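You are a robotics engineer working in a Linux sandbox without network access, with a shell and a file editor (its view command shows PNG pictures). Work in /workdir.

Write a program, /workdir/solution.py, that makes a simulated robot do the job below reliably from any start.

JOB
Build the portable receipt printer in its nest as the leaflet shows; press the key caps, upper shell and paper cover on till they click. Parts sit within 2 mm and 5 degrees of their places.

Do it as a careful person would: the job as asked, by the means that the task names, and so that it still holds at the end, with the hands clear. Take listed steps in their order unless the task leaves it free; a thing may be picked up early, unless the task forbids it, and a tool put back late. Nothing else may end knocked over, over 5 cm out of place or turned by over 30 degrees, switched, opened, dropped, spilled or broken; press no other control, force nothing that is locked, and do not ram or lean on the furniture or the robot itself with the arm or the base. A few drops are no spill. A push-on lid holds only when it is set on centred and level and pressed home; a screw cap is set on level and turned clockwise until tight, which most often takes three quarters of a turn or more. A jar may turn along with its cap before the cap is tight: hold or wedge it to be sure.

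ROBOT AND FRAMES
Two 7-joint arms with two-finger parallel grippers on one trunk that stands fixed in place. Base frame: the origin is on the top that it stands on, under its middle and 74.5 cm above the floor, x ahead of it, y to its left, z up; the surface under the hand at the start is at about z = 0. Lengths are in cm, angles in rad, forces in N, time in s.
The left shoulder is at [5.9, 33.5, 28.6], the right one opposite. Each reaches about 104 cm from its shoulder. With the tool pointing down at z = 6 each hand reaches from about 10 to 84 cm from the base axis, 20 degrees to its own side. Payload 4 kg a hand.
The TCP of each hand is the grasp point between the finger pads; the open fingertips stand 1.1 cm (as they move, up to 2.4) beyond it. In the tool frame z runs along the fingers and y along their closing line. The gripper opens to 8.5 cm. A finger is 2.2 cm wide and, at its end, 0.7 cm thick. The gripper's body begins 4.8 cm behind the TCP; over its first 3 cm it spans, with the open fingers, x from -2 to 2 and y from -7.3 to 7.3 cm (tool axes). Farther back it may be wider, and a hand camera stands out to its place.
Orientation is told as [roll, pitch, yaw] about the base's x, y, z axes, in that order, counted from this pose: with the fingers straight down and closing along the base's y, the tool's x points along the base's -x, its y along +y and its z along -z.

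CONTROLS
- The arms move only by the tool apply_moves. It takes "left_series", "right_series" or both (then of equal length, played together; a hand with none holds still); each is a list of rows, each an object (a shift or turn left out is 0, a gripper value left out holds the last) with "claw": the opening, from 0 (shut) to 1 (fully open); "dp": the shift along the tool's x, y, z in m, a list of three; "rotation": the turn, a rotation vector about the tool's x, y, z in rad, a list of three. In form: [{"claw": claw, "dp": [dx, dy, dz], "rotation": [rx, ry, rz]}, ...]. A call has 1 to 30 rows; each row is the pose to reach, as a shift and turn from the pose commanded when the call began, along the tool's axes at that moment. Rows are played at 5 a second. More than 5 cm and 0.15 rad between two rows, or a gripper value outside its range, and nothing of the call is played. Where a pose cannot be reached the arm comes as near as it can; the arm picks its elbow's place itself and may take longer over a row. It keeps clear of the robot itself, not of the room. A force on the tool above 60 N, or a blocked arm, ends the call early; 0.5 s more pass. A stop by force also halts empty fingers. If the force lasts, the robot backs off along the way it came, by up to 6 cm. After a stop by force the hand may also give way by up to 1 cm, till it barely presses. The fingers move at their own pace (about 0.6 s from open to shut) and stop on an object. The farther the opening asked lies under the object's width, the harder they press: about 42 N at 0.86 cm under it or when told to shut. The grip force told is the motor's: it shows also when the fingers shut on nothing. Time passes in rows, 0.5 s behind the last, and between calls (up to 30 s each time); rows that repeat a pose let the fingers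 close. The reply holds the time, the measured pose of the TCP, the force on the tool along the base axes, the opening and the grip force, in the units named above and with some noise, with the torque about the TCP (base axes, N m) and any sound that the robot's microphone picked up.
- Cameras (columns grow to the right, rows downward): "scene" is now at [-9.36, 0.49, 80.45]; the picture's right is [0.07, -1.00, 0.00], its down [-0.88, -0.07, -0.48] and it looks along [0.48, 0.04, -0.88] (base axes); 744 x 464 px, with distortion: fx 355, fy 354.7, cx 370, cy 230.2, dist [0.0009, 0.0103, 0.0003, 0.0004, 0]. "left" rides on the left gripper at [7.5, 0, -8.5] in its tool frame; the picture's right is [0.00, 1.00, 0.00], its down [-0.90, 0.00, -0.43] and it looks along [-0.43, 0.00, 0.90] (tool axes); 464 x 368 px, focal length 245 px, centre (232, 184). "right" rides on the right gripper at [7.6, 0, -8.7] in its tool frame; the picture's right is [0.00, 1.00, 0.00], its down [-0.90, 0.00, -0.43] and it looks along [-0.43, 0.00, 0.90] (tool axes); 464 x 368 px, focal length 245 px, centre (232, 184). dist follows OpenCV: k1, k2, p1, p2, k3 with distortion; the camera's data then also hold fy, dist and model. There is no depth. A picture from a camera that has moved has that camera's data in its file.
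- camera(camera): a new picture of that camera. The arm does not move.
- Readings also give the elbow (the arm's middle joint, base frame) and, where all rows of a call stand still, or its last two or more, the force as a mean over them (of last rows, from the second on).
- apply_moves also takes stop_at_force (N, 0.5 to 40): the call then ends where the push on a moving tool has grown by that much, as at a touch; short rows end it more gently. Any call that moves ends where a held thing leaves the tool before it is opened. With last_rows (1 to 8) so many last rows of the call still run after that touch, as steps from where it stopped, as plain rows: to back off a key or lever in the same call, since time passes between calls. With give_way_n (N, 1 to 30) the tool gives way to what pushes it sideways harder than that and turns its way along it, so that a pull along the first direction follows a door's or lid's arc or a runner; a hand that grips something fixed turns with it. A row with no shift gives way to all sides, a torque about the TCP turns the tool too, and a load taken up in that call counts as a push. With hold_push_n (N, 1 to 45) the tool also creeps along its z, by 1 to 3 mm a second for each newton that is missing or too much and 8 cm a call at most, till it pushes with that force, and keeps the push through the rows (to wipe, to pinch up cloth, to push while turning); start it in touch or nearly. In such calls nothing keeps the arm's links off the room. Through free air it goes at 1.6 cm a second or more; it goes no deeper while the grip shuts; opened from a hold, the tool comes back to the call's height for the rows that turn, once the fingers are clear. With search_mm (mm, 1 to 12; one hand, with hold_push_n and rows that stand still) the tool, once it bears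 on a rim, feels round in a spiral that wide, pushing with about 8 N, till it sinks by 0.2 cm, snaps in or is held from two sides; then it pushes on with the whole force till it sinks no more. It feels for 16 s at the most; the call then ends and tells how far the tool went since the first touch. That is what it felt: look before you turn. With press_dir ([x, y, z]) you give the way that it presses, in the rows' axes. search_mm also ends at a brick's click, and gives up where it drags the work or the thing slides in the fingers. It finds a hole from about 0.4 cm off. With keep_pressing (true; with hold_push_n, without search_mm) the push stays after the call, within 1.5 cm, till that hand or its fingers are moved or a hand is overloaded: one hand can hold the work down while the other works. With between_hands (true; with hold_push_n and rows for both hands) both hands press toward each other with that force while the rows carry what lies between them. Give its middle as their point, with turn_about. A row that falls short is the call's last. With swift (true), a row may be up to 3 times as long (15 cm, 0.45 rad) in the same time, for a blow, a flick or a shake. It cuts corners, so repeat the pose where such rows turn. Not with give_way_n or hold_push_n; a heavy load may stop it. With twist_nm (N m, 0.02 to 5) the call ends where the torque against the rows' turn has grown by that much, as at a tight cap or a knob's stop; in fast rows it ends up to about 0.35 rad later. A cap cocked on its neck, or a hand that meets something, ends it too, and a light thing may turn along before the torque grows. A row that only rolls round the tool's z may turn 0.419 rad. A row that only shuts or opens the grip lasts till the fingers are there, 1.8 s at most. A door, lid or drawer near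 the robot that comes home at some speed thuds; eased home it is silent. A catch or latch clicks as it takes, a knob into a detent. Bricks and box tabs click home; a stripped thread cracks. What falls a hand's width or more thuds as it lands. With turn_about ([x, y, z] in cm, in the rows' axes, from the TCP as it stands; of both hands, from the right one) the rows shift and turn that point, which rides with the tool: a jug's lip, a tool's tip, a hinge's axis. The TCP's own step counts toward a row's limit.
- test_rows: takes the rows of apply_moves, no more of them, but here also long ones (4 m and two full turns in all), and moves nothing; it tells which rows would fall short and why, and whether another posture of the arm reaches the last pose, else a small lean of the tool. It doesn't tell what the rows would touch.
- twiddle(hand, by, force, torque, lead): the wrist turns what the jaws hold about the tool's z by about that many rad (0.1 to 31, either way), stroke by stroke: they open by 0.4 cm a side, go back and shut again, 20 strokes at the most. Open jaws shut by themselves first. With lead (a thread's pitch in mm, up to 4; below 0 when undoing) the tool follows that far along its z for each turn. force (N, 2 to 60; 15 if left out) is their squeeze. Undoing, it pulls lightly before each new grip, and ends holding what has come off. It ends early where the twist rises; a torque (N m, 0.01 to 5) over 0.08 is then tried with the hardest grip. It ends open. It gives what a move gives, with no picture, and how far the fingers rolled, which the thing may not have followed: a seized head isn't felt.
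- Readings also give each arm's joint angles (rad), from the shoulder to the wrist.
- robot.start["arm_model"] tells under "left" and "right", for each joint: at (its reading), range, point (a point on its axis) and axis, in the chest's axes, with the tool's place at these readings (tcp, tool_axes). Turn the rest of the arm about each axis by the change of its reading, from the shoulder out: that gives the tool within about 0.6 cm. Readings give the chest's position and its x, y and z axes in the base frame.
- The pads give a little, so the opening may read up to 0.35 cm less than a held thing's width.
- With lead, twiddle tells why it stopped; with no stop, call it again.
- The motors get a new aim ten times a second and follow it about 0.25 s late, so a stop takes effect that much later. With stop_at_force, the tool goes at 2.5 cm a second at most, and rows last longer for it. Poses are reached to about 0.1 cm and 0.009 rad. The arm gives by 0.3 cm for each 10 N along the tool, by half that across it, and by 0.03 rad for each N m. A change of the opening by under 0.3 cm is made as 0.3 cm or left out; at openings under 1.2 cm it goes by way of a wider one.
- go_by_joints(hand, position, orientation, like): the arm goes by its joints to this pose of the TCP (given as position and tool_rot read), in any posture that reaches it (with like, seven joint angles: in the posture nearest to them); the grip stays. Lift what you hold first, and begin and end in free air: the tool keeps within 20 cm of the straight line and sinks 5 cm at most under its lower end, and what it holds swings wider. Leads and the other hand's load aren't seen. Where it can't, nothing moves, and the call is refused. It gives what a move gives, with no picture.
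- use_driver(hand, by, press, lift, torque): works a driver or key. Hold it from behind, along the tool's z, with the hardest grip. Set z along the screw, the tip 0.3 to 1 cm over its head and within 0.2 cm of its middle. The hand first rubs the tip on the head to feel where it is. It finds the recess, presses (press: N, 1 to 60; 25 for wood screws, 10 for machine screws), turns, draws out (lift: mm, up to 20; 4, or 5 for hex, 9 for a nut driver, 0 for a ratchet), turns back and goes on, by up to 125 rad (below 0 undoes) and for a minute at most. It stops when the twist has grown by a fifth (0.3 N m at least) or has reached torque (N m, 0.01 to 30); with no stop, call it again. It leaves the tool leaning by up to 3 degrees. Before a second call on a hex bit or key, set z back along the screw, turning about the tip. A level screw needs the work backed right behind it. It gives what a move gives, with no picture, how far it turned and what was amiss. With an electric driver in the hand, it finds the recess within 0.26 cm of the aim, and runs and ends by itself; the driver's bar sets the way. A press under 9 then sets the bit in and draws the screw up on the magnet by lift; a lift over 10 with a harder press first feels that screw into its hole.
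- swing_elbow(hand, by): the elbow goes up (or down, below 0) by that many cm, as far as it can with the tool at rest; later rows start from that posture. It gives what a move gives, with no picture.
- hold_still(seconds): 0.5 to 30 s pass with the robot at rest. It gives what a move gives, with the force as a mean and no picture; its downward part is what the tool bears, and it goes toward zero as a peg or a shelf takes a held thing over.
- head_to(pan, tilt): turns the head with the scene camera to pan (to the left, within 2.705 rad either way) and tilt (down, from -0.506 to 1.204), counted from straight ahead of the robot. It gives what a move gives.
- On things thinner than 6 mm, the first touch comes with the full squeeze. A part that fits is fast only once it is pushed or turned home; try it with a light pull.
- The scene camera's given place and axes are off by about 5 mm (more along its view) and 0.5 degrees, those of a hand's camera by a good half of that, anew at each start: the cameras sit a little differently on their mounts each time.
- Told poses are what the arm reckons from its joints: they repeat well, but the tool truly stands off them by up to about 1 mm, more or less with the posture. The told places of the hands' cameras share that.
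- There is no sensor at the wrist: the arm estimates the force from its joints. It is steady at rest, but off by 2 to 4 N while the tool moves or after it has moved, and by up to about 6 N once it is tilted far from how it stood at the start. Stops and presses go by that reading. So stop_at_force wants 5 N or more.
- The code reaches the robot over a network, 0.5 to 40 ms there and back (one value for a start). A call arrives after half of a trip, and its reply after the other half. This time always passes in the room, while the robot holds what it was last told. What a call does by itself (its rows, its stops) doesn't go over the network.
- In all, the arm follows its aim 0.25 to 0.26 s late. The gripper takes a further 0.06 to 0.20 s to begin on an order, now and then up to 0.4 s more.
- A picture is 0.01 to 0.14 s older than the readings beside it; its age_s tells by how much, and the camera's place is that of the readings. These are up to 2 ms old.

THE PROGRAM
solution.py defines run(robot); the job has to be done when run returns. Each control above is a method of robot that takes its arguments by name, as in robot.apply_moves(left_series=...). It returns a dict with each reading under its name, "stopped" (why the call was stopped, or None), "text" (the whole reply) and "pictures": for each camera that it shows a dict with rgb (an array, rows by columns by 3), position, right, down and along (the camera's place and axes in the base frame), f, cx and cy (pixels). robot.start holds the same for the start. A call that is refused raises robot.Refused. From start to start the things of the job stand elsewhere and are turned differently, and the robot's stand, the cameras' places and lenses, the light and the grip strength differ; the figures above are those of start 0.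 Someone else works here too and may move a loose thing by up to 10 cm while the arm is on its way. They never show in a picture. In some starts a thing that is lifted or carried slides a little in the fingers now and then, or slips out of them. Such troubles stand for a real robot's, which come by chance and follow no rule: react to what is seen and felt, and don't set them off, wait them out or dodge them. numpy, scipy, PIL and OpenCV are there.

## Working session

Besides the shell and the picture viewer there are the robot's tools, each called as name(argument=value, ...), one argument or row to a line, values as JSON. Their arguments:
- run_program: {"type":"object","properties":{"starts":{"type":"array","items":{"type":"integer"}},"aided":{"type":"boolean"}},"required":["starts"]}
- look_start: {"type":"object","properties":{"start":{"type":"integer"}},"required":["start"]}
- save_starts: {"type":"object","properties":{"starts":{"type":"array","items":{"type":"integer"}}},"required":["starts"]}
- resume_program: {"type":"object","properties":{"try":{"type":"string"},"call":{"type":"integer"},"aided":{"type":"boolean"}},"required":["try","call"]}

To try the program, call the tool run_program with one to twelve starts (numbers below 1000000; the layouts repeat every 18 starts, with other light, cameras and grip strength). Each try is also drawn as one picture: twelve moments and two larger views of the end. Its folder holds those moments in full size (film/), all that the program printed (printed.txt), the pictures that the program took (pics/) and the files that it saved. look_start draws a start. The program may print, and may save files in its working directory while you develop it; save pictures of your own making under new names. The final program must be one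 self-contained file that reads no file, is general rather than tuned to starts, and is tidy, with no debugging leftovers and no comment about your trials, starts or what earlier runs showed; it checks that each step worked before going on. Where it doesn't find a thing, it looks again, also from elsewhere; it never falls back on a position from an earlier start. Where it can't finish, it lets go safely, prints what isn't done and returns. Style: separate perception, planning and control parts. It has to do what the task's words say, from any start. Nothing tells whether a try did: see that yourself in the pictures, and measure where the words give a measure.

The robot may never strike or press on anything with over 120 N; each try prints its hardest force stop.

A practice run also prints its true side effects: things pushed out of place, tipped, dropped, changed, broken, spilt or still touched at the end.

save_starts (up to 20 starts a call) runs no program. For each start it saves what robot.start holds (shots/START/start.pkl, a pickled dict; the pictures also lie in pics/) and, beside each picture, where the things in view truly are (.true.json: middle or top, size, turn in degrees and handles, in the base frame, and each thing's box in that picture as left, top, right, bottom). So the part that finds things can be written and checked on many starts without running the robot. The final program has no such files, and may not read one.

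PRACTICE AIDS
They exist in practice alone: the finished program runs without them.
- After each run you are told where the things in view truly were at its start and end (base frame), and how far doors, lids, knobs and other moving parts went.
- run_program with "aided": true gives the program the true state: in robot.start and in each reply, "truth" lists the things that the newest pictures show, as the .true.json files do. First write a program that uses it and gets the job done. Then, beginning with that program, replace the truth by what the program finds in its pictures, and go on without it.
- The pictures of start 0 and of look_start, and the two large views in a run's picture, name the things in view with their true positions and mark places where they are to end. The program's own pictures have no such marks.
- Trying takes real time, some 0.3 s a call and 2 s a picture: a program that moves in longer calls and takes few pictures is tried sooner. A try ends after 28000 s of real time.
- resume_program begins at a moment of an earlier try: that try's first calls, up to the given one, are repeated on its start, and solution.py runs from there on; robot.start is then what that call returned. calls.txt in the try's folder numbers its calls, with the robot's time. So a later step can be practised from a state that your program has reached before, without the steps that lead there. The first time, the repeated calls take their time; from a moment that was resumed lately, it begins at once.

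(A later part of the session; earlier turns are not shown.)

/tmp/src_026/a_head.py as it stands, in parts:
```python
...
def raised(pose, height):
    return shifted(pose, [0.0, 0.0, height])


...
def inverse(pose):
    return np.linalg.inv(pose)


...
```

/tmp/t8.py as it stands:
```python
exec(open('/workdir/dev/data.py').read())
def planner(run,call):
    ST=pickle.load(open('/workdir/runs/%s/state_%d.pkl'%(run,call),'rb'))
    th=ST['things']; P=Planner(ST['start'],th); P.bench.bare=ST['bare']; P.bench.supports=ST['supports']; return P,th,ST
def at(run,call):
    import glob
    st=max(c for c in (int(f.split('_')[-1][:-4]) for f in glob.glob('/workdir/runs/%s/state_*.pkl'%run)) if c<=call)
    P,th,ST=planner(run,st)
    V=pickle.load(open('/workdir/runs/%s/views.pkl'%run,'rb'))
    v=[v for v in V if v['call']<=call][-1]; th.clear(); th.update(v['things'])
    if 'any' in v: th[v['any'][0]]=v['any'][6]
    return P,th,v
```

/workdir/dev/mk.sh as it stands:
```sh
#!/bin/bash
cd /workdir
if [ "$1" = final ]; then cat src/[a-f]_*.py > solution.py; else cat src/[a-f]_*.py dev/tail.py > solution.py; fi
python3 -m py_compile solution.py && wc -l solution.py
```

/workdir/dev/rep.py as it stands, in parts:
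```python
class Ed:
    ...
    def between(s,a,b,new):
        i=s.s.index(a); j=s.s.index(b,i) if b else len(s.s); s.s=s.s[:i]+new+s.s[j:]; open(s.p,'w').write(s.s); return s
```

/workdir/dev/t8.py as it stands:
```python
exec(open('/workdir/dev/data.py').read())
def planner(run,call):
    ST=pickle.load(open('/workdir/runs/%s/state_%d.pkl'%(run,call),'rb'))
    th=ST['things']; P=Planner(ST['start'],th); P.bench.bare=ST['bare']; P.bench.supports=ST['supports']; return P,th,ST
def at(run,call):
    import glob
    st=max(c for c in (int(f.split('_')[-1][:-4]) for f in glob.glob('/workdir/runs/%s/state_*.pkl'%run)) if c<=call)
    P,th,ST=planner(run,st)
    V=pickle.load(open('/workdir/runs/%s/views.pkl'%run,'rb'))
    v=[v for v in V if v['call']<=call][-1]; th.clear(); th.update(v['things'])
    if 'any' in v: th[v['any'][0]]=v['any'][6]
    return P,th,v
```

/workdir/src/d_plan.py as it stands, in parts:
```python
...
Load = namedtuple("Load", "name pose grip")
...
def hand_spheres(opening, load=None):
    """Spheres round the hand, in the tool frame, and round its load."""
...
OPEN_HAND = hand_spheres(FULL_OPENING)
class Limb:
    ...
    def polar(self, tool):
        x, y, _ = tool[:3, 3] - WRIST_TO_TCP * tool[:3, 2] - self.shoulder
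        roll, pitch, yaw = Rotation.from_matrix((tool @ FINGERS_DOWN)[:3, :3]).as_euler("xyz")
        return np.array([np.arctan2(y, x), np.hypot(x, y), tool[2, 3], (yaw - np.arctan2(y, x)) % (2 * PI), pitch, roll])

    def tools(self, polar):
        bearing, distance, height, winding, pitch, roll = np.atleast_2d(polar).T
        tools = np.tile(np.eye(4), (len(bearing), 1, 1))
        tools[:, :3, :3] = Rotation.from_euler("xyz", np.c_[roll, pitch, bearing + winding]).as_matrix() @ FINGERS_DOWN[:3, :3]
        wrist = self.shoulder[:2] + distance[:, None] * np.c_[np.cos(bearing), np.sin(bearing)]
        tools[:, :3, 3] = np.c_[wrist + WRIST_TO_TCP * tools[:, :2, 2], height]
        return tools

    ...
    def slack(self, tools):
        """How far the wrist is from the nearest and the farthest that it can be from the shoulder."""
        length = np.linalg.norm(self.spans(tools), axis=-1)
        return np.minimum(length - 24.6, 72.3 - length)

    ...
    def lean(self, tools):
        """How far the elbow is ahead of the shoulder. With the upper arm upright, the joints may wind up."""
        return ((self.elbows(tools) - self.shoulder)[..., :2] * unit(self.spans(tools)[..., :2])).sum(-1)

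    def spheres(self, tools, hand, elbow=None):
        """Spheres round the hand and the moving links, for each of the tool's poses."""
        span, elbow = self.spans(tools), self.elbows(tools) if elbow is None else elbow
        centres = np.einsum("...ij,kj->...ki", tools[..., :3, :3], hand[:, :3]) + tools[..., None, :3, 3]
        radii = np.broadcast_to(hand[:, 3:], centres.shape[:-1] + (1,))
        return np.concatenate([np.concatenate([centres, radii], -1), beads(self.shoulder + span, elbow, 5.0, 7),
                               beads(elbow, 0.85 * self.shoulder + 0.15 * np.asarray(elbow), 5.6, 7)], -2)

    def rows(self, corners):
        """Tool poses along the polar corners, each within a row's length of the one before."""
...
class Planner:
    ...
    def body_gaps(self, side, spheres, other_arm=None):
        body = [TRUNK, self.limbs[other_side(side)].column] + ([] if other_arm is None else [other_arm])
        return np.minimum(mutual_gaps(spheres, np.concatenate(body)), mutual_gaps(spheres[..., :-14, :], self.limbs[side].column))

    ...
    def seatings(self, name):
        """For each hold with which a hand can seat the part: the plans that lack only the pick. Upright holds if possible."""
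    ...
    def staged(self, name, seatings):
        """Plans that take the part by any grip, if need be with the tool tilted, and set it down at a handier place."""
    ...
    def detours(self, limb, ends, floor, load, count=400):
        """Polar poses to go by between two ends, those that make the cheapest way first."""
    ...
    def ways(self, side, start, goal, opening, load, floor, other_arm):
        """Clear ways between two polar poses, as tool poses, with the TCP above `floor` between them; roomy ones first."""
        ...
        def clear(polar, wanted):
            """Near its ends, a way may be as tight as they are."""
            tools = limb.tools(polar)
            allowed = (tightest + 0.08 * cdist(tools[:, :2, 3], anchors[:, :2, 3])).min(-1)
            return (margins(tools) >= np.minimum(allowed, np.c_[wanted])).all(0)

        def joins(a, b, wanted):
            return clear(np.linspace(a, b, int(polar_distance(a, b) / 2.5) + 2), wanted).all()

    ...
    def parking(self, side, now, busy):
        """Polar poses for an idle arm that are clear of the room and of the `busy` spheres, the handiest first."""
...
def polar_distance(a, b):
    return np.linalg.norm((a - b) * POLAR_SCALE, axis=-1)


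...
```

```bash
cd /workdir && cp -r src /tmp/src_031 && cat dev/rep.py && python3 - <<'EOF'
exec(open('/workdir/dev/rep.py').read())
E=Ed('d_plan.py')
E.between('''        def joins(a, b, wanted):''','''    def parking(self''','''        def headway(a, b, wanted):
            """The share of the straight way from a to b that is clear."""
            return np.cumprod(clear(np.linspace(a, b, int(polar_distance(a, b) / 2.5) + 2), wanted))[1:].mean()

        def grow(tree, point, wanted):
            """Adds a route to the point to a tree of routes, and gives it; else one that leads part of the way there."""
            for route in [tree[0], *sorted(tree[1:], key=lambda route: polar_distance(route[-1], point))[1::-1]]:
                share = headway(route[-1], point, wanted)
                if share == 1:
                    tree.append([*route, point])
                    return tree[-1]
            if share * polar_distance(route[-1], point) > 5:
                tree.append([*route, route[-1] + 0.8 * share * (point - route[-1])])

        def straightened(corners, wanted):
            kept = corners[:1]
            for corner, following in zip(corners[1:], corners[2:]):
                kept += [corner] * int(headway(kept[-1], following, wanted) < 1)
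            return [*kept, corners[-1]]

        for wanted, count in (([0, 7, 3.0, 2.5], 120), ([0, 1, 1.5, 1.8], 400)):
            trees, points = [[[end]] for end in ends], self.detours(limb, ends, floor, load, 3 * count)
            for point in points[clear(points, wanted)][:count]:
                there, back = (grow(tree, point, wanted) for tree in trees)
                if there and back:
                    yield limb.rows([start, *straightened(there, wanted), *straightened(back, wanted)[-2::-1], goal])

''')
E('def detours(self, limb, ends, floor, load, count=400):','def detours(self, limb, ends, floor, load, count):')
EOF
cat dev/data.py | head -20
cat > /tmp/a2.py <<'EOF'
import sys
exec(open('/workdir/dev/t8.py').read())
import time
P,th,v=at('031_start205',237)
name='upper shell'
se=P.seatings(name)
st=P.staged(name,se)
limb=P.limbs['right']
other=P.limbs['left'].spheres(P.limbs['left'].tools([1.1,32,13,2.8,0,0]),OPEN_HAND)[0]
picks={}
for p in st: picks.setdefault((p.side,p.pick.tobytes()),p)
pose=th.pop(name)
for p in picks.values():
    tool=raised(p.pick,11.07-p.pick[2,3]); load=Load(name,inverse(p.hold),p.grip)
    for goal in ([1.17,67.48,11.07,5.11,0,0],[1.08,65.29,11.07,3.63,0,0],[1.11,59,11.07,2.03,0,0],[1.05,42,11.07,1.0,0,0]):
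        res=[]
        for seed in range(3):
            P.dice=np.random.default_rng(seed); t=time.time()
            w=next(P.ways('right',limb.polar(tool),np.array(goal),4.68,load,11.07,other),None)
            res.append((None if w is None else len(w),round(time.time()-t,1)))
        P.dice=np.random.default_rng(0); t=time.time()
        w=next(P.ways('right',np.array(goal),limb.polar(raised(tool,-2)),6.5,None,9,other),None)
        print(limb.polar(tool).round(2),goal[3],res,'| in',None if w is None else len(w),round(time.time()-t,1))
EOF
python3 /tmp/a2.py
```

```text
class Ed:
    def __init__(s,p): s.p='/workdir/src/'+p; s.s=open(s.p).read()
    def __call__(s,a,b):
        assert s.s.count(a)==1,(s.s.count(a),a)
        s.s=s.s.replace(a,b); open(s.p,'w').write(s.s); return s
    def between(s,a,b,new):
        i=s.s.index(a); j=s.s.index(b,i) if b else len(s.s); s.s=s.s[:i]+new+s.s[j:]; open(s.p,'w').write(s.s); return s
exec(open('/workdir/dev/lib.py').read())
def load(run): return pickle.load(open(glob.glob('/workdir/runs/%s*/views.pkl'%run)[0],'rb'))
def view_of(r):
    if r['mount'] is None or np.shape(r['mount'])==(6,):
        V=View(r['pic']); V.camera=twisted(V.camera,r['mount'] if r['mount'] is not None else np.zeros(6))
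    else: V=View(r['pic'],r['tool']@r['mount'])
    V.hide_fingers(r['tool'],r['opening']); V.balance(r['tool'][:3,3],20); return V
[ 2.26 35.97 11.07  5.14 -0.   -0.  ] 5.11 [(20, 3.7), (19, 4.0), (20, 4.0)] | in None 4.0
[ 2.26 35.97 11.07  5.14 -0.   -0.  ] 3.63 [(None, 4.5), (None, 4.9), (23, 3.9)] | in None 4.2
[ 2.26 35.97 11.07  5.14 -0.   -0.  ] 2.03 [(35, 4.8), (53, 4.2), (35, 3.7)] | in None 4.2
[ 2.26 35.97 11.07  5.14 -0.   -0.  ] 1.0 [(43, 3.3), (51, 2.6), (42, 2.7)] | in None 4.3
[ 2.26 35.97 11.07  2.    0.    0.  ] 5.11 [(34, 4.0), (None, 4.7), (None, 4.5)] | in None 4.3
[ 2.26 35.97 11.07  2.    0.    0.  ] 3.63 [(27, 3.8), (None, 4.5), (None, 4.5)] | in None 4.6
[ 2.26 35.97 11.07  2.    0.    0.  ] 2.03 [(20, 3.1), (20, 4.1), (21, 3.2)] | in None 4.2
[ 2.26 35.97 11.07  2.    0.    0.  ] 1.0 [(22, 1.9), (22, 1.7), (None, 3.6)] | in 18 1.6
[ 2.49 33.38 11.07  4.92 -0.25 -0.  ] 5.11 [(None, 2.2), (None, 2.3), (None, 2.4)] | in None 1.8
[ 2.49 33.38 11.07  4.92 -0.25 -0.  ] 3.63 [(None, 2.2), (None, 2.1), (None, 2.4)] | in None 1.9
[ 2.49 33.38 11.07  4.92 -0.25 -0.  ] 2.03 [(None, 2.3), (None, 2.3), (None, 2.3)] | in None 1.9
[ 2.49 33.38 11.07  4.92 -0.25 -0.  ] 1.0 [(None, 2.9), (None, 2.2), (55, 1.3)] | in None 1.9
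[ 2.49 33.38 11.07  1.78  0.25  0.  ] 5.11 [(None, 2.2), (None, 2.2), (None, 2.3)] | in None 1.9
[ 2.49 33.38 11.07  1.78  0.25  0.  ] 3.63 [(None, 2.7), (None, 3.2), (None, 2.8)] | in None 1.9
[ 2.49 33.38 11.07  1.78  0.25  0.  ] 2.03 [(21, 2.1), (None, 2.4), (None, 2.1)] | in None 2.0
[ 2.49 33.38 11.07  1.78  0.25  0.  ] 1.0 [(20, 0.8), (18, 0.7), (19, 0.7)] | in None 2.3
```

```bash
cd /workdir && cat > /tmp/a3.py <<'EOF'
exec(open('/workdir/dev/t8.py').read())
P,th,v=at('031_start205',237)
limb=P.limbs['right']
hand=hand_spheres(6.5,None)
for h in (9,14,20,28):
  print('height',h)
  for d in (20,22,24,26,28,30):
    row=[]
    for w in np.arange(0.6,5.8,0.5):
        pol=np.array([[b,d,h,w,0,0] for b in np.arange(2.2,1.1,-0.1)])
        t=limb.tools(pol); sp=limb.spheres(t,hand)
        row.append(P.body_gaps('right',sp).min())
    print(d,'slack %.1f lean %.1f'%(limb.slack(t)[0],limb.lean(t)[0]),np.round(row,1))
EOF
python3 /tmp/a3.py
```

```text
height 9
20 slack -1.6 lean 9.3 [4.8 3.6 3.2 3.7 1.7 1.  1.5 3.3 3.2 3.5 4.6]
22 slack 0.2 lean 10.5 [ 3.   1.6  1.2  1.8 -0.3 -1.  -0.4  1.4  1.3  1.6  2.7]
24 slack 2.0 lean 11.7 [ 1.1 -0.2 -0.6 -0.2 -2.2 -2.9 -2.2 -0.5 -0.6 -0.2  0.7]
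26 slack 3.8 lean 12.9 [-0.8 -2.  -2.4 -2.1 -4.  -4.5 -3.9 -2.3 -2.3 -1.9 -1.1]
28 slack 5.6 lean 14.1 [-2.4 -3.2 -3.5 -3.9 -4.8 -4.4 -4.6 -4.2 -3.4 -3.1 -2.8]
30 slack 7.5 lean 15.2 [-3.6 -4.  -4.3 -4.6 -4.  -3.5 -4.  -5.2 -4.1 -3.9 -3.9]
height 14
20 slack 1.3 lean 1.7 [4.3 5.1 4.8 4.  2.1 1.3 1.9 3.7 4.7 4.9 4.5]
22 slack 2.9 lean 3.5 [ 4.3  3.1  2.8  2.1  0.2 -0.7 -0.1  1.8  2.7  3.   4.1]
24 slack 4.5 lean 5.3 [ 2.3  1.1  0.9  0.3 -1.8 -2.6 -2.  -0.1  0.8  1.   2.1]
26 slack 6.2 lean 7.0 [ 0.4 -0.8 -1.  -1.7 -3.8 -4.6 -4.  -2.1 -1.2 -1.   0.2]
28 slack 7.9 lean 8.6 [-1.5 -2.8 -2.7 -3.6 -5.4 -5.2 -5.4 -4.  -3.  -3.  -1.6]
30 slack 9.6 lean 10.1 [-3.2 -4.5 -3.6 -5.1 -4.3 -4.3 -4.6 -5.2 -4.1 -4.6 -3.1]
height 20
20 slack 5.5 lean -4.8 [4.8 5.6 5.2 4.6 2.6 1.9 2.3 4.2 5.2 5.5 5.3]
22 slack 6.8 lean -2.7 [ 4.9  3.6  3.2  2.7  0.7 -0.1  0.4  2.2  3.2  3.5  4.6]
24 slack 8.2 lean -0.6 [ 2.9  1.7  1.2  0.7 -1.2 -2.  -1.6  0.3  1.2  1.5  2.6]
26 slack 9.7 lean 1.4 [ 0.9 -0.1 -0.7 -1.3 -2.9 -3.8 -3.4 -1.5 -0.7 -0.5  0.7]
28 slack 11.3 lean 3.3 [-1.  -2.  -2.5 -3.3 -4.5 -4.7 -4.7 -3.2 -2.7 -2.4 -1.2]
30 slack 12.9 lean 5.1 [-3.  -3.5 -4.  -5.1 -4.9 -4.8 -4.3 -4.5 -4.4 -3.9 -3. ]
height 28
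20 slack 11.8 lean -9.7 [7.5 6.3 5.9 5.5 3.4 2.6 3.2 5.  6.  6.2 7.2]
22 slack 12.9 lean -7.5 [5.5 4.3 4.  3.5 1.4 0.6 1.2 3.1 4.  4.2 5.3]
24 slack 14.2 lean -5.4 [ 3.6  2.3  2.   1.5 -0.6 -1.4 -0.8  1.1  2.1  2.2  3.4]
26 slack 15.4 lean -3.3 [ 1.7  0.3  0.  -0.4 -2.6 -3.4 -2.8 -0.9  0.2  0.3  1.4]
28 slack 16.8 lean -1.3 [-0.2 -1.7 -1.9 -2.4 -4.6 -5.4 -4.8 -2.8 -1.7 -1.7 -0.6]
30 slack 18.1 lean 0.7 [-2.  -3.6 -3.6 -4.1 -5.5 -5.2 -5.5 -4.7 -3.5 -3.6 -2.4]
```

```bash
cd /workdir && python3 - <<'EOF'
exec(open('/workdir/dev/rep.py').read())
E=Ed('d_plan.py')
E('''        points[0] = ends.mean(0)
''','''        points[0] = ends.mean(0)
        points[1::4, [1, 2, 4, 5]] = 21.5, max(floor, 12.5), 0, 0     # drawn in, the hand can pass the trunk
''')
E('''        for wanted, count in (([0, 7, 3.0, 2.5], 120), ([0, 1, 1.5, 1.8], 400)):
            trees, points = [[[end]] for end in ends], self.detours(limb, ends, floor, load, 3 * count)
''','''        for wanted, count in (([0, 7, 3.0, 2.5], 120), ([0, 1, 1.5, 1.8], 400)):
            trees, points = [[[end]] for end in ends], self.detours(limb, ends, floor, load)
''')
E('def detours(self, limb, ends, floor, load, count):','def detours(self, limb, ends, floor, load, count=500):')
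EOF
python3 /tmp/a2.py
```

```text
[ 2.26 35.97 11.07  5.14 -0.   -0.  ] 5.11 [(21, 2.2), (20, 2.4), (22, 2.2)] | in 20 1.7
[ 2.26 35.97 11.07  5.14 -0.   -0.  ] 3.63 [(29, 2.2), (36, 2.2), (30, 2.1)] | in 25 1.6
[ 2.26 35.97 11.07  5.14 -0.   -0.  ] 2.03 [(34, 2.5), (50, 2.4), (44, 2.4)] | in 36 1.8
[ 2.26 35.97 11.07  5.14 -0.   -0.  ] 1.0 [(40, 1.6), (42, 1.7), (53, 1.5)] | in 49 1.6
[ 2.26 35.97 11.07  2.    0.    0.  ] 5.11 [(None, 3.2), (43, 2.0), (41, 2.0)] | in 36 1.8
[ 2.26 35.97 11.07  2.    0.    0.  ] 3.63 [(22, 2.1), (31, 1.9), (32, 1.9)] | in 39 1.7
[ 2.26 35.97 11.07  2.    0.    0.  ] 2.03 [(22, 2.0), (20, 1.9), (20, 1.9)] | in 26 1.7
[ 2.26 35.97 11.07  2.    0.    0.  ] 1.0 [(20, 1.9), (19, 1.9), (25, 1.7)] | in 20 1.5
[ 2.49 33.38 11.07  4.92 -0.25 -0.  ] 5.11 [(20, 2.7), (20, 2.8), (29, 2.7)] | in 21 2.3
[ 2.49 33.38 11.07  4.92 -0.25 -0.  ] 3.63 [(29, 2.7), (36, 2.7), (28, 2.7)] | in 26 2.1
[ 2.49 33.38 11.07  4.92 -0.25 -0.  ] 2.03 [(40, 2.6), (34, 2.6), (55, 2.3)] | in 35 0.9
[ 2.49 33.38 11.07  4.92 -0.25 -0.  ] 1.0 [(54, 1.1), (41, 0.9), (45, 1.0)] | in 49 0.9
[ 2.49 33.38 11.07  1.78  0.25  0.  ] 5.11 [(49, 1.4), (41, 2.2), (55, 2.7)] | in 37 1.8
[ 2.49 33.38 11.07  1.78  0.25  0.  ] 3.63 [(33, 2.8), (33, 2.7), (46, 2.7)] | in 28 1.8
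[ 2.49 33.38 11.07  1.78  0.25  0.  ] 2.03 [(27, 1.3), (19, 1.3), (20, 1.2)] | in 21 0.9
[ 2.49 33.38 11.07  1.78  0.25  0.  ] 1.0 [(22, 0.1), (18, 0.6), (19, 0.7)] | in 20 0.6
```

```bash
cd /workdir && grep -n "^====\|TROUBLE\|^take\|END" runs/031_start203/log.txt | cut -c1-150; grep -n "^  \[\(20\|60\|100\|140\|143\)\]" runs/031_start203/log.txt | cut -c1-100
```

```text
268:==== lower shell at call 144
282:take lower shell right cost 2.0 grip [-4.28 -2.1   1.12  0.    0.24] open 2.0 tilt 0.00 final True
303:   TROUBLE in insert the lower shell did not stay in its place
328:take lower shell right cost 6.7 grip [-4.28 -2.1   1.12  0.    0.24] open 2.0 tilt 0.08 final False
351:take lower shell right cost 1.3 grip [-4.28 -2.1   1.12  0.    0.24] open 2.0 tilt 0.00 final True
371:==== jack at call 205
381:take jack right cost 9.8 grip [-0.45  0.    0.55  1.57  1.3 ] open 3.1 tilt 0.25 final False
406:take jack right cost 3.4 grip [-0.45  0.    0.55  1.57  1.3 ] open 3.1 tilt 0.00 final True
416:   TROUBLE in insert the jack slipped out of the fingers
445:take jack right cost 3.3 grip [-0.45  0.    0.55  1.57  1.3 ] open 3.1 tilt 0.00 final True
449:   TROUBLE in take the jack has moved
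471:take jack right cost 3.3 grip [-0.45  0.    0.55  1.57  1.3 ] open 3.1 tilt 0.00 final True
489:==== battery at call 272
503:take battery right cost 5.1 grip [0.   0.   1.15 1.57 3.7 ] open 5.5 tilt 0.00 final True
521:==== printer module at call 289
536:take printer module right cost 15.6 grip [0.   0.   1.75 1.57 5.5 ] open 7.3 tilt 0.20 final True
547:   TROUBLE in insert the printer module slipped out of the fingers
569:take printer module right cost 15.6 grip [0.   0.   1.75 1.57 5.5 ] open 7.3 tilt 0.35 final True
591:==== board at call 328
606:take board right cost 3.1 grip [ 0.    0.   -0.35  0.    7.6 ] open 8.5 tilt 0.00 final True
626:==== red cap at call 346
637:take red cap left cost 8.2 grip [0.   0.   0.45 0.   1.3 ] open 3.1 tilt 0.00 final False
663:take red cap right cost 3.8 grip [0.   0.   0.45 0.   1.3 ] open 3.1 tilt 0.00 final True
673:   TROUBLE in insert the red cap slipped out of the fingers
702:take red cap right cost 4.2 grip [0.   0.   0.45 0.   1.3 ] open 3.1 tilt 0.00 final True
721:==== green cap at call 406
737:take green cap right cost 12.6 grip [0.   0.   0.45 0.   1.3 ] open 3.1 tilt 0.50 final False
767:take green cap right cost 3.5 grip [0.   0.   0.45 0.   1.3 ] open 3.1 tilt 0.00 final True
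777:   TROUBLE in insert the green cap slipped out of the fingers
806:take green cap right cost 3.0 grip [0.   0.   0.45 0.   1.3 ] open 3.1 tilt 0.00 final True
825:==== display at call 470
844:take display right cost 10.6 grip [0.  0.  0.6 0.  3.4] open 5.2 tilt 0.25 final False
871:take display right cost 3.7 grip [0.  0.  0.6 0.  3.4] open 5.2 tilt 0.00 final True
889:==== upper shell at call 508
899:take upper shell left cost 14.3 grip [0.   3.5  1.88 0.   6.48] open 8.3 tilt 0.00 final False
925:take upper shell right cost 9.7 grip [0.   4.64 2.05 1.57 4.66] open 6.5 tilt 0.35 final True
950:   TROUBLE in insert the upper shell does not click
979:take upper shell left cost 17.8 grip [0.   4.64 2.05 1.57 4.66] open 6.5 tilt 0.52 final False
984:   TROUBLE in take the upper shell slipped out of the fingers
1010:take upper shell left cost 17.5 grip [0.   4.64 2.05 1.57 4.66] open 6.5 tilt 0.54 final False
1034:take upper shell right cost 9.7 grip [0.   4.64 2.05 1.57 4.66] open 6.5 tilt 0.35 final True
1062:==== roll at call 630
1072:take roll left cost 18.6 grip [0.  0.  2.3 0.  5.7] open 7.5 tilt 0.00 final False
1099:take roll right cost 14.2 grip [0.   0.   1.   1.57 3.  ] open 4.8 tilt 0.35 final True
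1115:==== cover at call 666
1125:take cover left cost 11.9 grip [0.  0.  0.4 0.  7. ] open 8.5 tilt 0.00 final False
1152:take cover right cost 7.2 grip [0.   0.   0.4  1.57 5.2 ] open 7.0 tilt 0.35 final True
1173:END seated 11 clock 1337.8 pics 153 cpu 425
258:  [140] 318.7 l n9  [38.58, 51.25, 14.98] yaw -2.62 F [-0.2, -1.0, 0.1] o 8.53 j -0.8 0.4 -0.3 -
263:  [143] 322.1 l n9  [8.67, 66.23, 15.05] yaw -1.57 F [-1.0, 1.6, 0.7] o 8.53 j -1.5 0.3 0.0 -0.1
```

View /workdir/runs/031_start203/film.png

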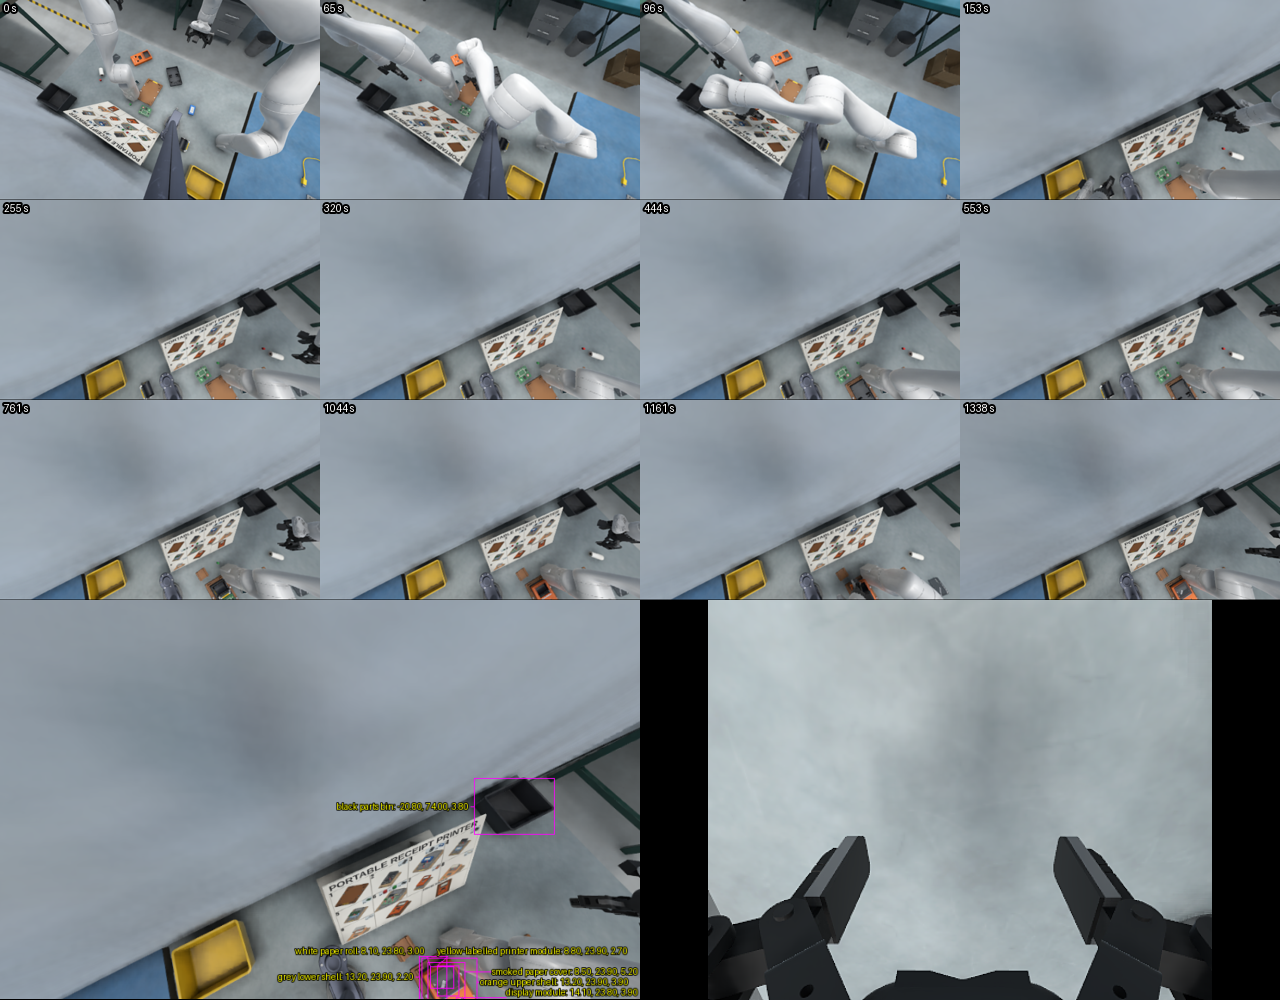

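```bash
cd /workdir && ls runs | grep -E "start(5|23|41|59|113|131|149|167|185|203)$"; cat runs/031_start203/printed.txt | tail -5; sed -n '889,1062p' runs/031_start203/log.txt | grep -v "^park\|picture" | cut -c1-210 | sed -n '28,62p;118,150p'
```

```text
002_start5
015_start113
019_start5
022_start167
023_start167
024_start167
025_start167
026_start59
027_start59
028_start59
029_start59
030_start203
031_start203
      best upper shell q0.86 n143 [22.24  5.97  0.04] vs truth [ 0.04 -0.03  0.03] 0.3
      fit upper shell q0.86 n143 [-0.09 -0.03  0.04] [-0.1 -0.   0.3] vs truth [ 0.04 -0.03  0.03] 0.3 | guess [-0.05  0.02 -0.01] 0.0
take upper shell right cost 9.7 grip [0.   4.64 2.05 1.57 4.66] open 6.5 tilt 0.35 final True
  [532] 995.8 r n3  [19.49, 2.16, 6.89] yaw 2.36 F [3.2, 2.6, 0.3] o 6.52 j 0.6 0.6 -0.5 -1.5  
      fit upper shell q0.85 n137 [-0.01  0.   -0.01] [ 0.1  0.1 -0. ] vs truth [ 0.04 -0.03  0.02] 0.3 | guess [ 0.04 -0.03  0.03] 0.3
  [534] 997.6 r n5 stop_=8 [19.51, 2.16, 4.44] yaw 2.36 F [1.7, 0.3, 0.9] o 6.52 j 0.6 0.7 -0.5 -1.5  
  [535] 998.9 r n2  [19.51, 2.14, 4.49] yaw 2.36 F [0.7, 0.3, 4.1] o 4.67 j 0.6 0.7 -0.5 -1.5  
  [536] 1000.6 r n6  [19.52, 2.1, 11.09] yaw 2.36 F [3.4, 2.4, -2.1] o 4.67 j 0.5 0.5 -0.5 -1.6  
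insert upper shell right cost 9.7 grip [0.   4.64 2.05 1.57 4.66] open 6.5 tilt 0.35 final True
  [538] 1003.5 r n11  [17.07, 14.87, 11.02] yaw 1.58 F [2.0, 1.5, -1.0] o 4.67 j 1.3 0.5 0.0 -2.5  
      fit upper shell q0.68 n94 [ 0.02 -0.03 -0.03] [-0.  0.  0.] vs truth [ 0.04 -0.01  0.03] 0.5 | guess [ 0.01 -0.03  0.06] 0.5
  [540] 1006.2 r n10  [8.54, 23.07, 9.3] yaw 1.58 F [2.2, -4.7, 5.1] o 4.67 j 1.6 0.6 0.2 -2.7  
  [541] 1009.1 r n15 stop_=6 [8.46, 22.98, 7.62] yaw 1.58 F [3.9, -1.2, 2.8] o 4.67 j 1.6 0.7 0.2 -2.7 stopped in row 12 (right hand): FORCE 
  [542] 1019.3 r n2 hold_=8 press=[0.337255432853706, 0.008472604226969438, 0.9413750517133286] searc=3 [8.54, 23.13, 7.22] yaw 1.57 F [4.2, 2.0, 0.0] o 4.67 j 1.6 0.7 0.2 -2.7 stopped in row 2 (right hand): it
      lowered True [ 0.05  0.01 -0.18] [ 0.5 -0.   0.2]
  [543] 1021.4 r n5  [8.53, 23.07, 10.24] yaw 1.57 F [2.3, 3.2, -0.5] o 8.48 j 1.7 0.6 0.2 -2.7  
press_home right upper shell
  [544] 1022.7 r n4  [12.44, 23.07, 8.28] yaw 1.57 F [2.8, 0.9, -0.2] o 0.0 j 1.5 0.7 0.2 -2.6  
  [545] 1024.5 r n6 stop_=6 [12.5, 23.03, 7.35] yaw 1.57 F [2.5, 2.8, 3.1] o 0.0 j 1.5 0.7 0.2 -2.6 stopped in row 6 (right hand): FORCE 
  [546] 1026.3 r n6 hold_=20 press=[0.34383700856284716, -2.7755575615628914e-17, 0.9390293454107559] [12.51, 23.06, 7.21] yaw 1.57 F [3.7, -3.7, 20.2] o 0.0 j 1.5 0.7 0.2 -2.6  
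  [547] 1028.0 r n6 hold_=30 press=[0.34477586583326303, 0.0018773688263099275, 0.9386831615754136] [12.51, 23.09, 7.17] yaw 1.57 F [2.2, -7.3, 30.6] o 0.0 j 1.5 0.7 0.1 -2.6  
  [548] 1029.7 r n6 hold_=42 press=[0.3466525451080712, 6.63840825031524e-20, 0.9379936103034479] [12.51, 23.1, 7.14] yaw 1.57 F [2.0, -11.1, 41.6] o 0.0 j 1.5 0.7 0.1 -2.6  
  [549] 1030.9 r n3  [12.44, 23.14, 7.79] yaw 1.57 F [1.6, 1.8, 1.5] o 0.0 j 1.5 0.7 0.2 -2.6  
  [550] 1032.4 r n2  [12.42, 23.08, 7.74] yaw 1.57 F [3.5, 0.8, 0.7] o 8.53 j 1.6 0.7 0.2 -2.6  
   TROUBLE in insert the upper shell does not click
free_hands 
  [551] 1033.5 r n3  [12.37, 23.11, 10.79] yaw 1.57 F [3.1, 3.5, -1.4] o 8.53 j 1.6 0.6 0.2 -2.6  
find upper shell
view_of [13.21 23.89  2.79]
  [553] 1035.4 l n6  [-1.21, 64.18, 13.01] yaw 0.58 F [0.7, 0.0, -0.6] o 8.48 j -1.1 0.4 0.9 -1.4  
  [555] 1038.6 r n13  [17.16, 23.84, 14.98] yaw 3.14 F [3.7, 1.8, 1.3] o 8.53 j 1.3 0.8 -0.1 -1.4  
      best upper shell q0.37 n47 [11.48 23.22 -0.  ] vs truth [-1.72 -0.68 -2.81] 0.1 tilt 1
      best upper shell q0.77 n134 [13.18 23.88  2.79] vs truth [-0.03 -0.03 -0.02] 0.2 tilt 1
examine upper shell [ 5.78 22.26  0.  ] 
  [558] 1046.7 r n9  [7.83, 18.75, 10.86] yaw 2.10 F [3.2, 3.0, 2.9] o 8.53 j 1.6 0.7 0.2 -2.5  
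  [615] 1191.4 r n2  [19.42, 2.11, 4.45] yaw 2.38 F [3.4, 2.1, 0.2] o 4.67 j 0.6 0.7 -0.5 -1.5  
  [616] 1193.1 r n6  [19.44, 2.09, 11.05] yaw 2.38 F [1.7, 2.6, -1.4] o 4.67 j 0.5 0.5 -0.5 -1.6  
insert upper shell right cost 9.7 grip [0.   4.64 2.05 1.57 4.66] open 6.5 tilt 0.35 final True
  [618] 1195.5 r n9  [17.02, 14.8, 11.05] yaw 1.57 F [1.6, 2.2, -0.2] o 4.67 j 1.3 0.5 0.0 -2.5  
      fit upper shell q0.72 n93 [ 0.03 -0.03 -0.03] [ 0.1 -0.2 -0.2] vs truth [-0.02  0.07  0.06] -0.3 | guess [-0.05  0.05  0.09] -0.1
  [620] 1198.2 r n10  [8.51, 23.09, 9.29] yaw 1.58 F [3.0, -4.7, 2.7] o 4.67 j 1.6 0.6 0.2 -2.7  
  [621] 1201.2 r n14 stop_=6 [8.51, 23.07, 7.36] yaw 1.58 F [3.1, 0.8, 2.1] o 4.67 j 1.6 0.7 0.2 -2.7 stopped in row 12 (right hand): FORCE 
      lowered True [ 0.01  0.02 -0.35] [ 0.1  0.1 -0.3]
  [622] 1203.3 r n5  [8.58, 23.23, 10.33] yaw 1.57 F [1.6, 3.2, -0.2] o 8.48 j 1.7 0.6 0.2 -2.7  
press_home right upper shell
  [623] 1204.6 r n4  [12.46, 23.17, 8.5] yaw 1.57 F [2.6, 1.3, 0.6] o 0.0 j 1.5 0.7 0.2 -2.6  
  [624] 1206.6 r n6 stop_=6 [12.47, 23.13, 7.36] yaw 1.57 F [4.1, 3.5, 2.1] o 0.0 j 1.5 0.7 0.2 -2.6 stopped in row 6 (right hand): FORCE 
  [625] 1208.3 r n6 hold_=20 press=[0.3391375834452274, 0.001881472316580396, 0.9407349039750005] [12.46, 23.14, 7.23] yaw 1.57 F [2.9, -4.2, 20.2] o 0.0 j 1.5 0.7 0.2 -2.6  
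  [626] 1210.0 r n6 hold_=30 press=[0.3419582634502766, 0.0018794290288694226, 0.939713261481712] [12.48, 23.16, 7.18] yaw 1.57 F [2.4, -8.3, 30.4] o 0.0 j 1.5 0.7 0.1 -2.6  
  [627] 1211.8 r n6 hold_=42 press=[0.34383700856284716, 0.0018780574387826379, 0.939027467352691] [12.47, 23.19, 7.06] yaw 1.57 F [1.2, -12.5, 41.8] o 0.0 j 1.5 0.7 0.1 -2.6  heard: snap
  [628] 1213.1 r n4  [12.43, 23.12, 7.72] yaw 1.57 F [2.2, 2.1, -0.6] o 0.0 j 1.5 0.7 0.2 -2.6  
  [629] 1214.6 r n2  [12.46, 23.12, 7.64] yaw 1.58 F [4.0, 0.7, 0.5] o 8.53 j 1.5 0.7 0.2 -2.6  
      fit nest q0.67 n78 [0.03 0.07 0.  ] [0.  0.  0.3]  | guess 
      fit upper shell q0.76 n128 [-0.06 -0.09  0.07] [0.  0.  0.4] vs truth [-0.01 -0.06  0.06] -0.2 | guess [-0.1   0.   -0.01] -0.6
      confirmed upper shell True [-0.06 -0.09  0.  ] [0.  0.  0.4]
==== roll at call 630
```

```bash
cd /workdir && cat src/b_model.py | sed -n 1,200p
```

```text
# ======================================================================== models of the things

# Colours are given as multiples of the bench top's colour in the same picture.
BENCH = (1.0, 1.0, 1.0)
BROWN = (1.07, 0.72, 0.48)
YELLOW = (1.58, 1.3, 0.46)
STEEL = (1.35, 1.3, 1.3)
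WHITE = (1.58, 1.5, 1.45)
PAPER = (1.45, 1.38, 1.3)
GREY = (0.56, 0.55, 0.58)
BLACK = (0.34, 0.34, 0.36)
CHARCOAL = (0.44, 0.43, 0.46)
SHADE = (0.46, 0.39, 0.36)
ORANGE = (1.56, 0.8, 0.42)
BLUE = (0.52, 0.86, 1.27)
PCB = (0.46, 0.78, 0.52)
GREEN = (0.56, 1.14, 0.66)
RED = (1.42, 0.55, 0.52)
GLASS = (0.3, 0.38, 0.42)
SMOKE = (0.62, 0.63, 0.66)

# A solid is a box, or a cylinder along one of its axes. Its edges are traced in pictures if `traced`.
Solid = namedtuple("Solid", "centre half colour axis fillet traced")
# A grip: its place on the part, the fingertips' height, the closing line's direction and the width held. Seating the
# part with it has a `risk`, infinite where the fingers have no room; the part is let go `release` above its seat.
Grip = namedtuple("Grip", "x y tip direction width risk release")
NO_ROOM = np.inf
# Where a part goes: on which host, at which pose there, and how far above that it first meets its guides. It is
# pushed on in the grip till it `clicks`, or afterwards at the point `press`.
Seat = namedtuple("Seat", "host pose lead clicks press", defaults=(False, None))


def box(x, y, hx, hy, z0, z1, colour, fillet=0.0, traced=True, axis=-1):
    return Solid((x, y, (z0 + z1) / 2), (hx, hy, (z1 - z0) / 2), colour, axis, fillet, traced)


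def post(x, y, r, z0, z1, colour, traced=True):
    return box(x, y, r, r, z0, z1, colour, traced=traced, axis=2)


def mirrored(solids, axes=(0,)):
    for axis in axes:
        flip = np.where(np.arange(3) == axis, -1, 1)
        solids = solids + [s._replace(centre=tuple(flip * s.centre)) for s in solids]
    return solids


def tray(x, y, hx, hy, wall, z0, z1, colour, traced=True):
    return ([box(x + s * (hx - wall / 2), y, wall / 2, hy, z0, z1, colour, traced=traced) for s in (-1, 1)]
            + [box(x, y + s * (hy - wall / 2), hx, wall / 2, z0, z1, colour, traced=traced) for s in (-1, 1)])


class Shape:
    """A thing made of solids, in a frame whose origin lies under its middle."""

    def __init__(self, solids, fold=1, grips=(), seat=None, rests=(0.0,), lean=0.0, clear=False, sheens=(0.0,), marked=False):
        self.solids, self.grips, self.seat = solids, grips, seat
        self.fold = fold        # how many turns about z look alike; 0 for a round thing
        self.rests = rests      # the heights at which it may lie
        self.lean = lean        # how far it leans about its x axis as it stands
        self.clear = clear
        self.sheens = sheens    # how much white light its surface may mirror
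        self.marked = marked    # its last solid is a dark mark on one face, and all that tells its top from its bottom
        self.centres = np.array([s.centre for s in solids], float)
        self.halves = np.array([s.half for s in solids], float)
        self.colours = np.array([s.colour for s in solids], float)
        self.round = np.array([[s.axis >= 0 and k != s.axis for k in range(3)] for s in solids])
        low, high = (self.centres - self.halves).min(0), (self.centres + self.halves).max(0)
        self.middle, self.half, self.top = (low + high) / 2, (high - low) / 2, high[2]
        self.corners = self.middle + CORNERS * self.half
        self.radius = float(np.hypot(*self.half[:2]))
        self.turns = [pose_at(yaw=2 * PI * k / (fold or 16)) for k in range(fold or 16)]
        # The sides that it may come to lie on after a fall; only small things topple.
        count = 1 if self.radius > 2.5 else (2, 5, 3)[fold]
        self.lies = [pose_at(roll=roll) for roll in (0, PI / 2, PI, -PI / 2)][:count] + [pose_at(pitch=-PI / 2)][:count // 5]

    def lying(self, x, y, yaw, z=None):
        return pose_at(x, y, self.rests[0] if z is None else z, yaw, roll=self.lean)

    def bottom(self, pose):
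        return placed(pose, self.corners)[:, 2].min()


def across(width, tip, direction, risk=0.0, slides=(0.0,), x=0.0, y=0.0, release=0.0):
    """Grips across a part, set off sideways by each of the slides."""
    return [Grip(x - s * np.sin(direction), y + s * np.cos(direction), tip, direction, width, risk, release) for s in slides]


def key_cap(colour, x):
    return Shape([post(0, 0, 0.64, 0, 1.18, colour), post(0, 0, 0.17, 0, 0.01, SHADE, traced=False)], fold=0, marked=True,
                 grips=across(1.3, 0.45, 0) + across(1.3, 0.3, 0, NO_ROOM, slides=(0.6, -0.6)),
                 seat=Seat("board", pose_at(x, -1.5, 0.57), 0.55, clicks=True))


def parts_bin(colour):
    return Shape([box(0, 0, 8.0, 5.75, 0, 0.4, tuple(0.7 * c for c in colour), traced=False)]
                 + tray(0, 0, 8.5, 6.25, 0.6, 0, 7.5, colour), fold=2)


SHAPES = {
    "leaflet": Shape(
        [box(0, 14.85, 21, 14.85, 0, 0.3, PAPER), box(0, 27.6, 18.5, 0.9, 0.3, 0.31, (0.8, 0.72, 0.7), traced=False)]
        + [box(x, y, 2.2, 2.2, 0.3, 0.31, (1.0, 0.8, 0.7), traced=False)
           for x, y in [*product((-15, -5, 5, 15), (21, 12.8)), (-15, 4), (-2.5, 4.8), (12.5, 4.6)]], lean=1.1),
    "yellow bin": parts_bin((1.35, 1.0, 0.25)),
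    "black bin": parts_bin((0.36, 0.34, 0.36)),
    "nest": Shape(
        [box(0, 0, 6.24, 8.83, 0, 0.81, BROWN, fillet=0.12), box(0, -8.19, 1.81, 0.41, 0.81, 0.82, YELLOW)]
        + mirrored([box(4.98, 6.7, 0.27, 1.6, 0.8, 1.7, BROWN, traced=False), box(3.6, 8.1, 1.0, 0.27, 0.8, 1.7, BROWN, traced=False),
                    box(4.6, 6.7, 0.12, 1.6, 0.8, 1.4, BROWN, traced=False), box(3.6, 7.7, 1.0, 0.12, 0.8, 1.4, BROWN, traced=False),
                    post(5.5, 2.5, 0.38, 0.8, 1.13, STEEL)], (0, 1))),
    "upper shell": Shape(
        [box(0, 0, 4.4, 7.5, 0, 1.95, ORANGE, fillet=0.08), box(0, -1.0, 1.79, 1.08, 1.95, 1.96, SHADE),
         box(0, 4.64, 3.02, 2.11, 1.95, 1.96, SHADE, traced=False), box(0, 1.7, 3.1, 0.21, 1.95, 2.14, BENCH)]
        + mirrored([post(2.2, -3.6, 0.71, 1.95, 1.96, SHADE)]) + tray(0, 4.64, 3.24, 2.33, 0.22, 1.95, 2.58, ORANGE),
        grips=across(6.48, 1.88, 0, y=3.5) + across(4.66, 2.05, PI / 2, 3.0, y=4.64),
        seat=Seat("lower shell", pose_at(z=1.8), 1.7, press=(0, 0.75, 1.95))),
    "lower shell": Shape(
        [box(0, 0, 4.3, 7.4, 0, 0.24, GREY, traced=False)] + tray(0, 0, 4.39, 7.49, 0.25, 0, 1.79, GREY)
        + mirrored([post(3.0, -4.65, 0.3, 0.24, 2.28, GREY), post(3.0, 0.45, 0.3, 0.24, 2.28, GREY),
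                    box(2.55, -4.23, 0.95, 0.11, 0.24, 1.04, GREY), box(2.55, -0.17, 0.95, 0.11, 0.24, 1.04, GREY),
                    box(3.55, -0.75, 0.11, 0.66, 0.24, 1.04, GREY), box(3.55, -3.65, 0.11, 0.66, 0.24, 1.04, GREY),
                    box(2.51, 1.17, 1.11, 0.13, 0.24, 1.9, GREY), box(3.92, 4.3, 0.24, 1.2, 0.24, 1.3, GREY, traced=False),
                    box(0.86, -5.97, 0.11, 1.27, 0.24, 0.73, GREY)])
        + [box(0, -4.79, 0.94, 0.11, 0.24, 0.68, GREY), box(0, -7.25, 0.4, 0.02, 0.42, 1.22, BENCH, axis=1, traced=False)],
        grips=(across(0.24, 1.12, 0, x=4.28, y=-2.1) + across(0.24, 1.12, 0, x=-4.28, y=-2.1)
               + across(0.24, 0.7, PI / 2, y=7.38)),
        seat=Seat("nest", pose_at(z=0.8), 1.0)),
    "board": Shape(
        [box(0, 0, 3.8, 3.0, 0, 0.15, PCB), post(0, -1.6, 0.68, 0.15, 1.06, BLACK), post(2.2, -1.5, 0.72, 0.15, 0.18, RED)]
        + tray(0, 1.1, 1.99, 1.26, 0.19, 0.15, 0.62, PAPER)
        + mirrored([box(2.85, 0.86, 0.46, 0.46, 0.15, 0.23, BLACK), box(2.2, -1.5, 0.4, 0.4, 0.15, 0.49, STEEL),
                    post(2.2, -1.5, 0.16, 0.49, 1.05, BENCH, traced=False)]),
        rests=(1.4, 0.0), sheens=(0.0, 0.33),
        grips=across(7.6, -0.35, 0, slides=(0, 1.2, -1.2)) + across(3.94, 0.33, 0, y=1.1) + across(6.0, -0.35, PI / 2, NO_ROOM),
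        seat=Seat("lower shell", pose_at(0, -2.1, 2.25), 0.6)),
    "battery": Shape(
        [box(0, 0, 3.32, 1.82, 0, 1.88, BLUE, fillet=0.5), box(0, 0, 2.02, 1.02, 1.88, 1.89, WHITE)], fold=2,
        grips=across(3.7, 1.15, PI / 2, slides=(0, 0.4, -0.4)) + across(6.7, 0.8, 0, NO_ROOM),
        seat=Seat("lower shell", pose_at(0, -2.18, 0.24), 0.85)),
    "roll": Shape(
        [box(0, 0, 2.85, 1.5, 0, 3.0, WHITE, axis=0)], fold=2, rests=(0.0, 0.8),
        grips=across(5.7, 2.3, 0, release=1.55) + across(3.0, 1.0, PI / 2, 6.0, slides=(0, 1.2, -1.2), release=2.85),
        seat=Seat("upper shell", pose_at(0, 4.92, -1.2), 3.85)),
    "printer module": Shape(
        [box(0, 0, 3.05, 2.6, 0, 0.9, (0.24, 0.24, 0.27), traced=False), box(0, -2.6, 3.05, 0.1, 0, 2.6, BLACK),
         box(0, 2.05, 3.05, 0.7, 0, 2.9, BLACK, traced=False), box(0, 2.48, 2.77, 0.26, 2.95, 3.12, STEEL),
         box(0, 2.48, 2.0, 0.26, 3.12, 3.13, YELLOW), box(0, 1.97, 2.62, 0.17, 2.9, 2.95, GREY, traced=False)]
        + mirrored([box(3.19, 0.03, 0.11, 2.73, 0, 3.05, CHARCOAL), box(2.99, 1.97, 0.13, 0.7, 2.95, 3.09, STEEL),
                    box(3.4, 0, 0.15, 2.4, 0.8, 2.3, BLACK, traced=False)]),
        grips=across(7.1, 2.35, 0, slides=(0.6, 0)) + across(5.5, 1.75, PI / 2, 6.0),
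        seat=Seat("lower shell", pose_at(0, 4.24, 0.24, PI), 1.75)),
    "cradle": Shape([box(0, 0, 2.5, 2.0, 0, 0.58, BROWN)] + mirrored([box(0, 1.0, 2.0, 0.2, 0.6, 1.1, BROWN, traced=False)], (1,)),
                    fold=2),
    "cover": Shape(
        [box(0, 0, 3.51, 2.61, 0, 1.17, SMOKE, fillet=0.06)], fold=2, clear=True,
        grips=across(7.0, 0.4, 0) + across(5.2, 0.4, PI / 2, slides=(0, 1, -1)),
        seat=Seat("upper shell", pose_at(0, 4.64, 1.95), 0.7, clicks=True)),
    "red cap": key_cap(RED, 2.2),
    "green cap": key_cap(GREEN, -2.2),
    "display": Shape(
        [box(0, 0, 1.7, 1.0, 0, 1.23, STEEL), box(0, 0, 1.52, 0.82, 1.23, 1.24, GLASS)], fold=2, sheens=(0.0, 0.3, 1.7), marked=True,
        grips=across(3.4, 0.6, 0) + across(2.0, 0.3, PI / 2, NO_ROOM, slides=(0, 0.8, -0.8)),
        seat=Seat("board", pose_at(0, 1.1, 0.16), 0.55)),
    "jack": Shape(
        [box(-0.17, 0, 0.94, 0.64, 0, 1.09, CHARCOAL, fillet=0.06), box(-0.7, 0, 0.12, 0.67, 0.3, 1.12, STEEL),
         box(0.18, 0, 0.22, 0.12, 1.09, 1.15, STEEL), box(0.94, 0, 0.17, 0.42, 0.14, 0.98, STEEL, axis=0, traced=False)],
        sheens=(0.0, 0.3, 1.7),
        grips=(across(1.3, 0.55, PI / 2, x=-0.45) + across(2.2, 0.3, 0, NO_ROOM)
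               + across(1.3, 0.3, PI / 2, NO_ROOM, slides=(-0.3, -1.0, 1.2))),
        seat=Seat("lower shell", pose_at(0, -6.02, 0.24, -PI / 2), 0.55)),
    "board rest": Shape([box(0, 0, 3.0, 2.2, 0, 1.4, BROWN, traced=False)], fold=2),
}
# The wall, and the ground at and behind it, in a level frame at the leaflet's lower edge.
WALL = Shape([box(0, 69.5, 300, 50, -75, 200, BENCH)])
BACKGROUND = Shape([box(0, 44, 70, 30, 0, 0.1, BENCH)])
TALL = ("leaflet", "yellow bin", "black bin")
STEPS = ("lower shell", "jack", "battery", "printer module", "board", "red cap", "green cap", "display",
         "upper shell", "roll", "cover")

FULL_OPENING = 8.5


def fingertip(opening):
    """How far the fingertips stand beyond the TCP."""
    return float(np.interp(opening, [0, 2.1, 4.3, 5.5, 6.8, 7.6, 8.5], [2.39, 2.4, 2.21, 2.01, 1.72, 1.46, 1.1]))


def hand_boxes(opening, whole=True):
    """Centres and half sizes of boxes round the fingers and, for the whole hand, its body and cameras; in the tool frame."""
    w, t = opening / 2, fingertip(opening)
    finger = [(-1.1, 1.1, w, w + 0.72, t - 3.8, t), (-1.1, 1.1, w + 0.7, w + 1.28, t - 3.8, t - 0.55),
              (-1.9, 1.9, w - 0.1, w + 3.1, t - 6.0, t - 3.6), (-2.0, 2.0, 0.0, 6.4 + 0.22 * w, -9.2, -4.8)]
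    spans = finger + [(a, b, -d, -c, e, f) for a, b, c, d, e, f in finger]
    if whole:
        spans += [(-5.8, 3.8, -2.2, 2.2, -12.2, -8.2), (3.8, 10.5, -2.3, 2.3, -13.0, -8.0), (3.8, 8.8, -4.6, 4.6, -17.6, -13.2)]
    spans = np.array(spans).reshape(-1, 3, 2)
    return spans.mean(2), (spans[..., 1] - spans[..., 0]) / 2
```

```bash
cd /workdir && bash dev/mk.sh && python3 -c "print([(n,n%18) for n in (213,214,215,216,217,218,223,241,219,220)])"
```

```text
2363 solution.py
[(213, 15), (214, 16), (215, 17), (216, 0), (217, 1), (218, 2), (223, 7), (241, 7), (219, 3), (220, 4)]
```

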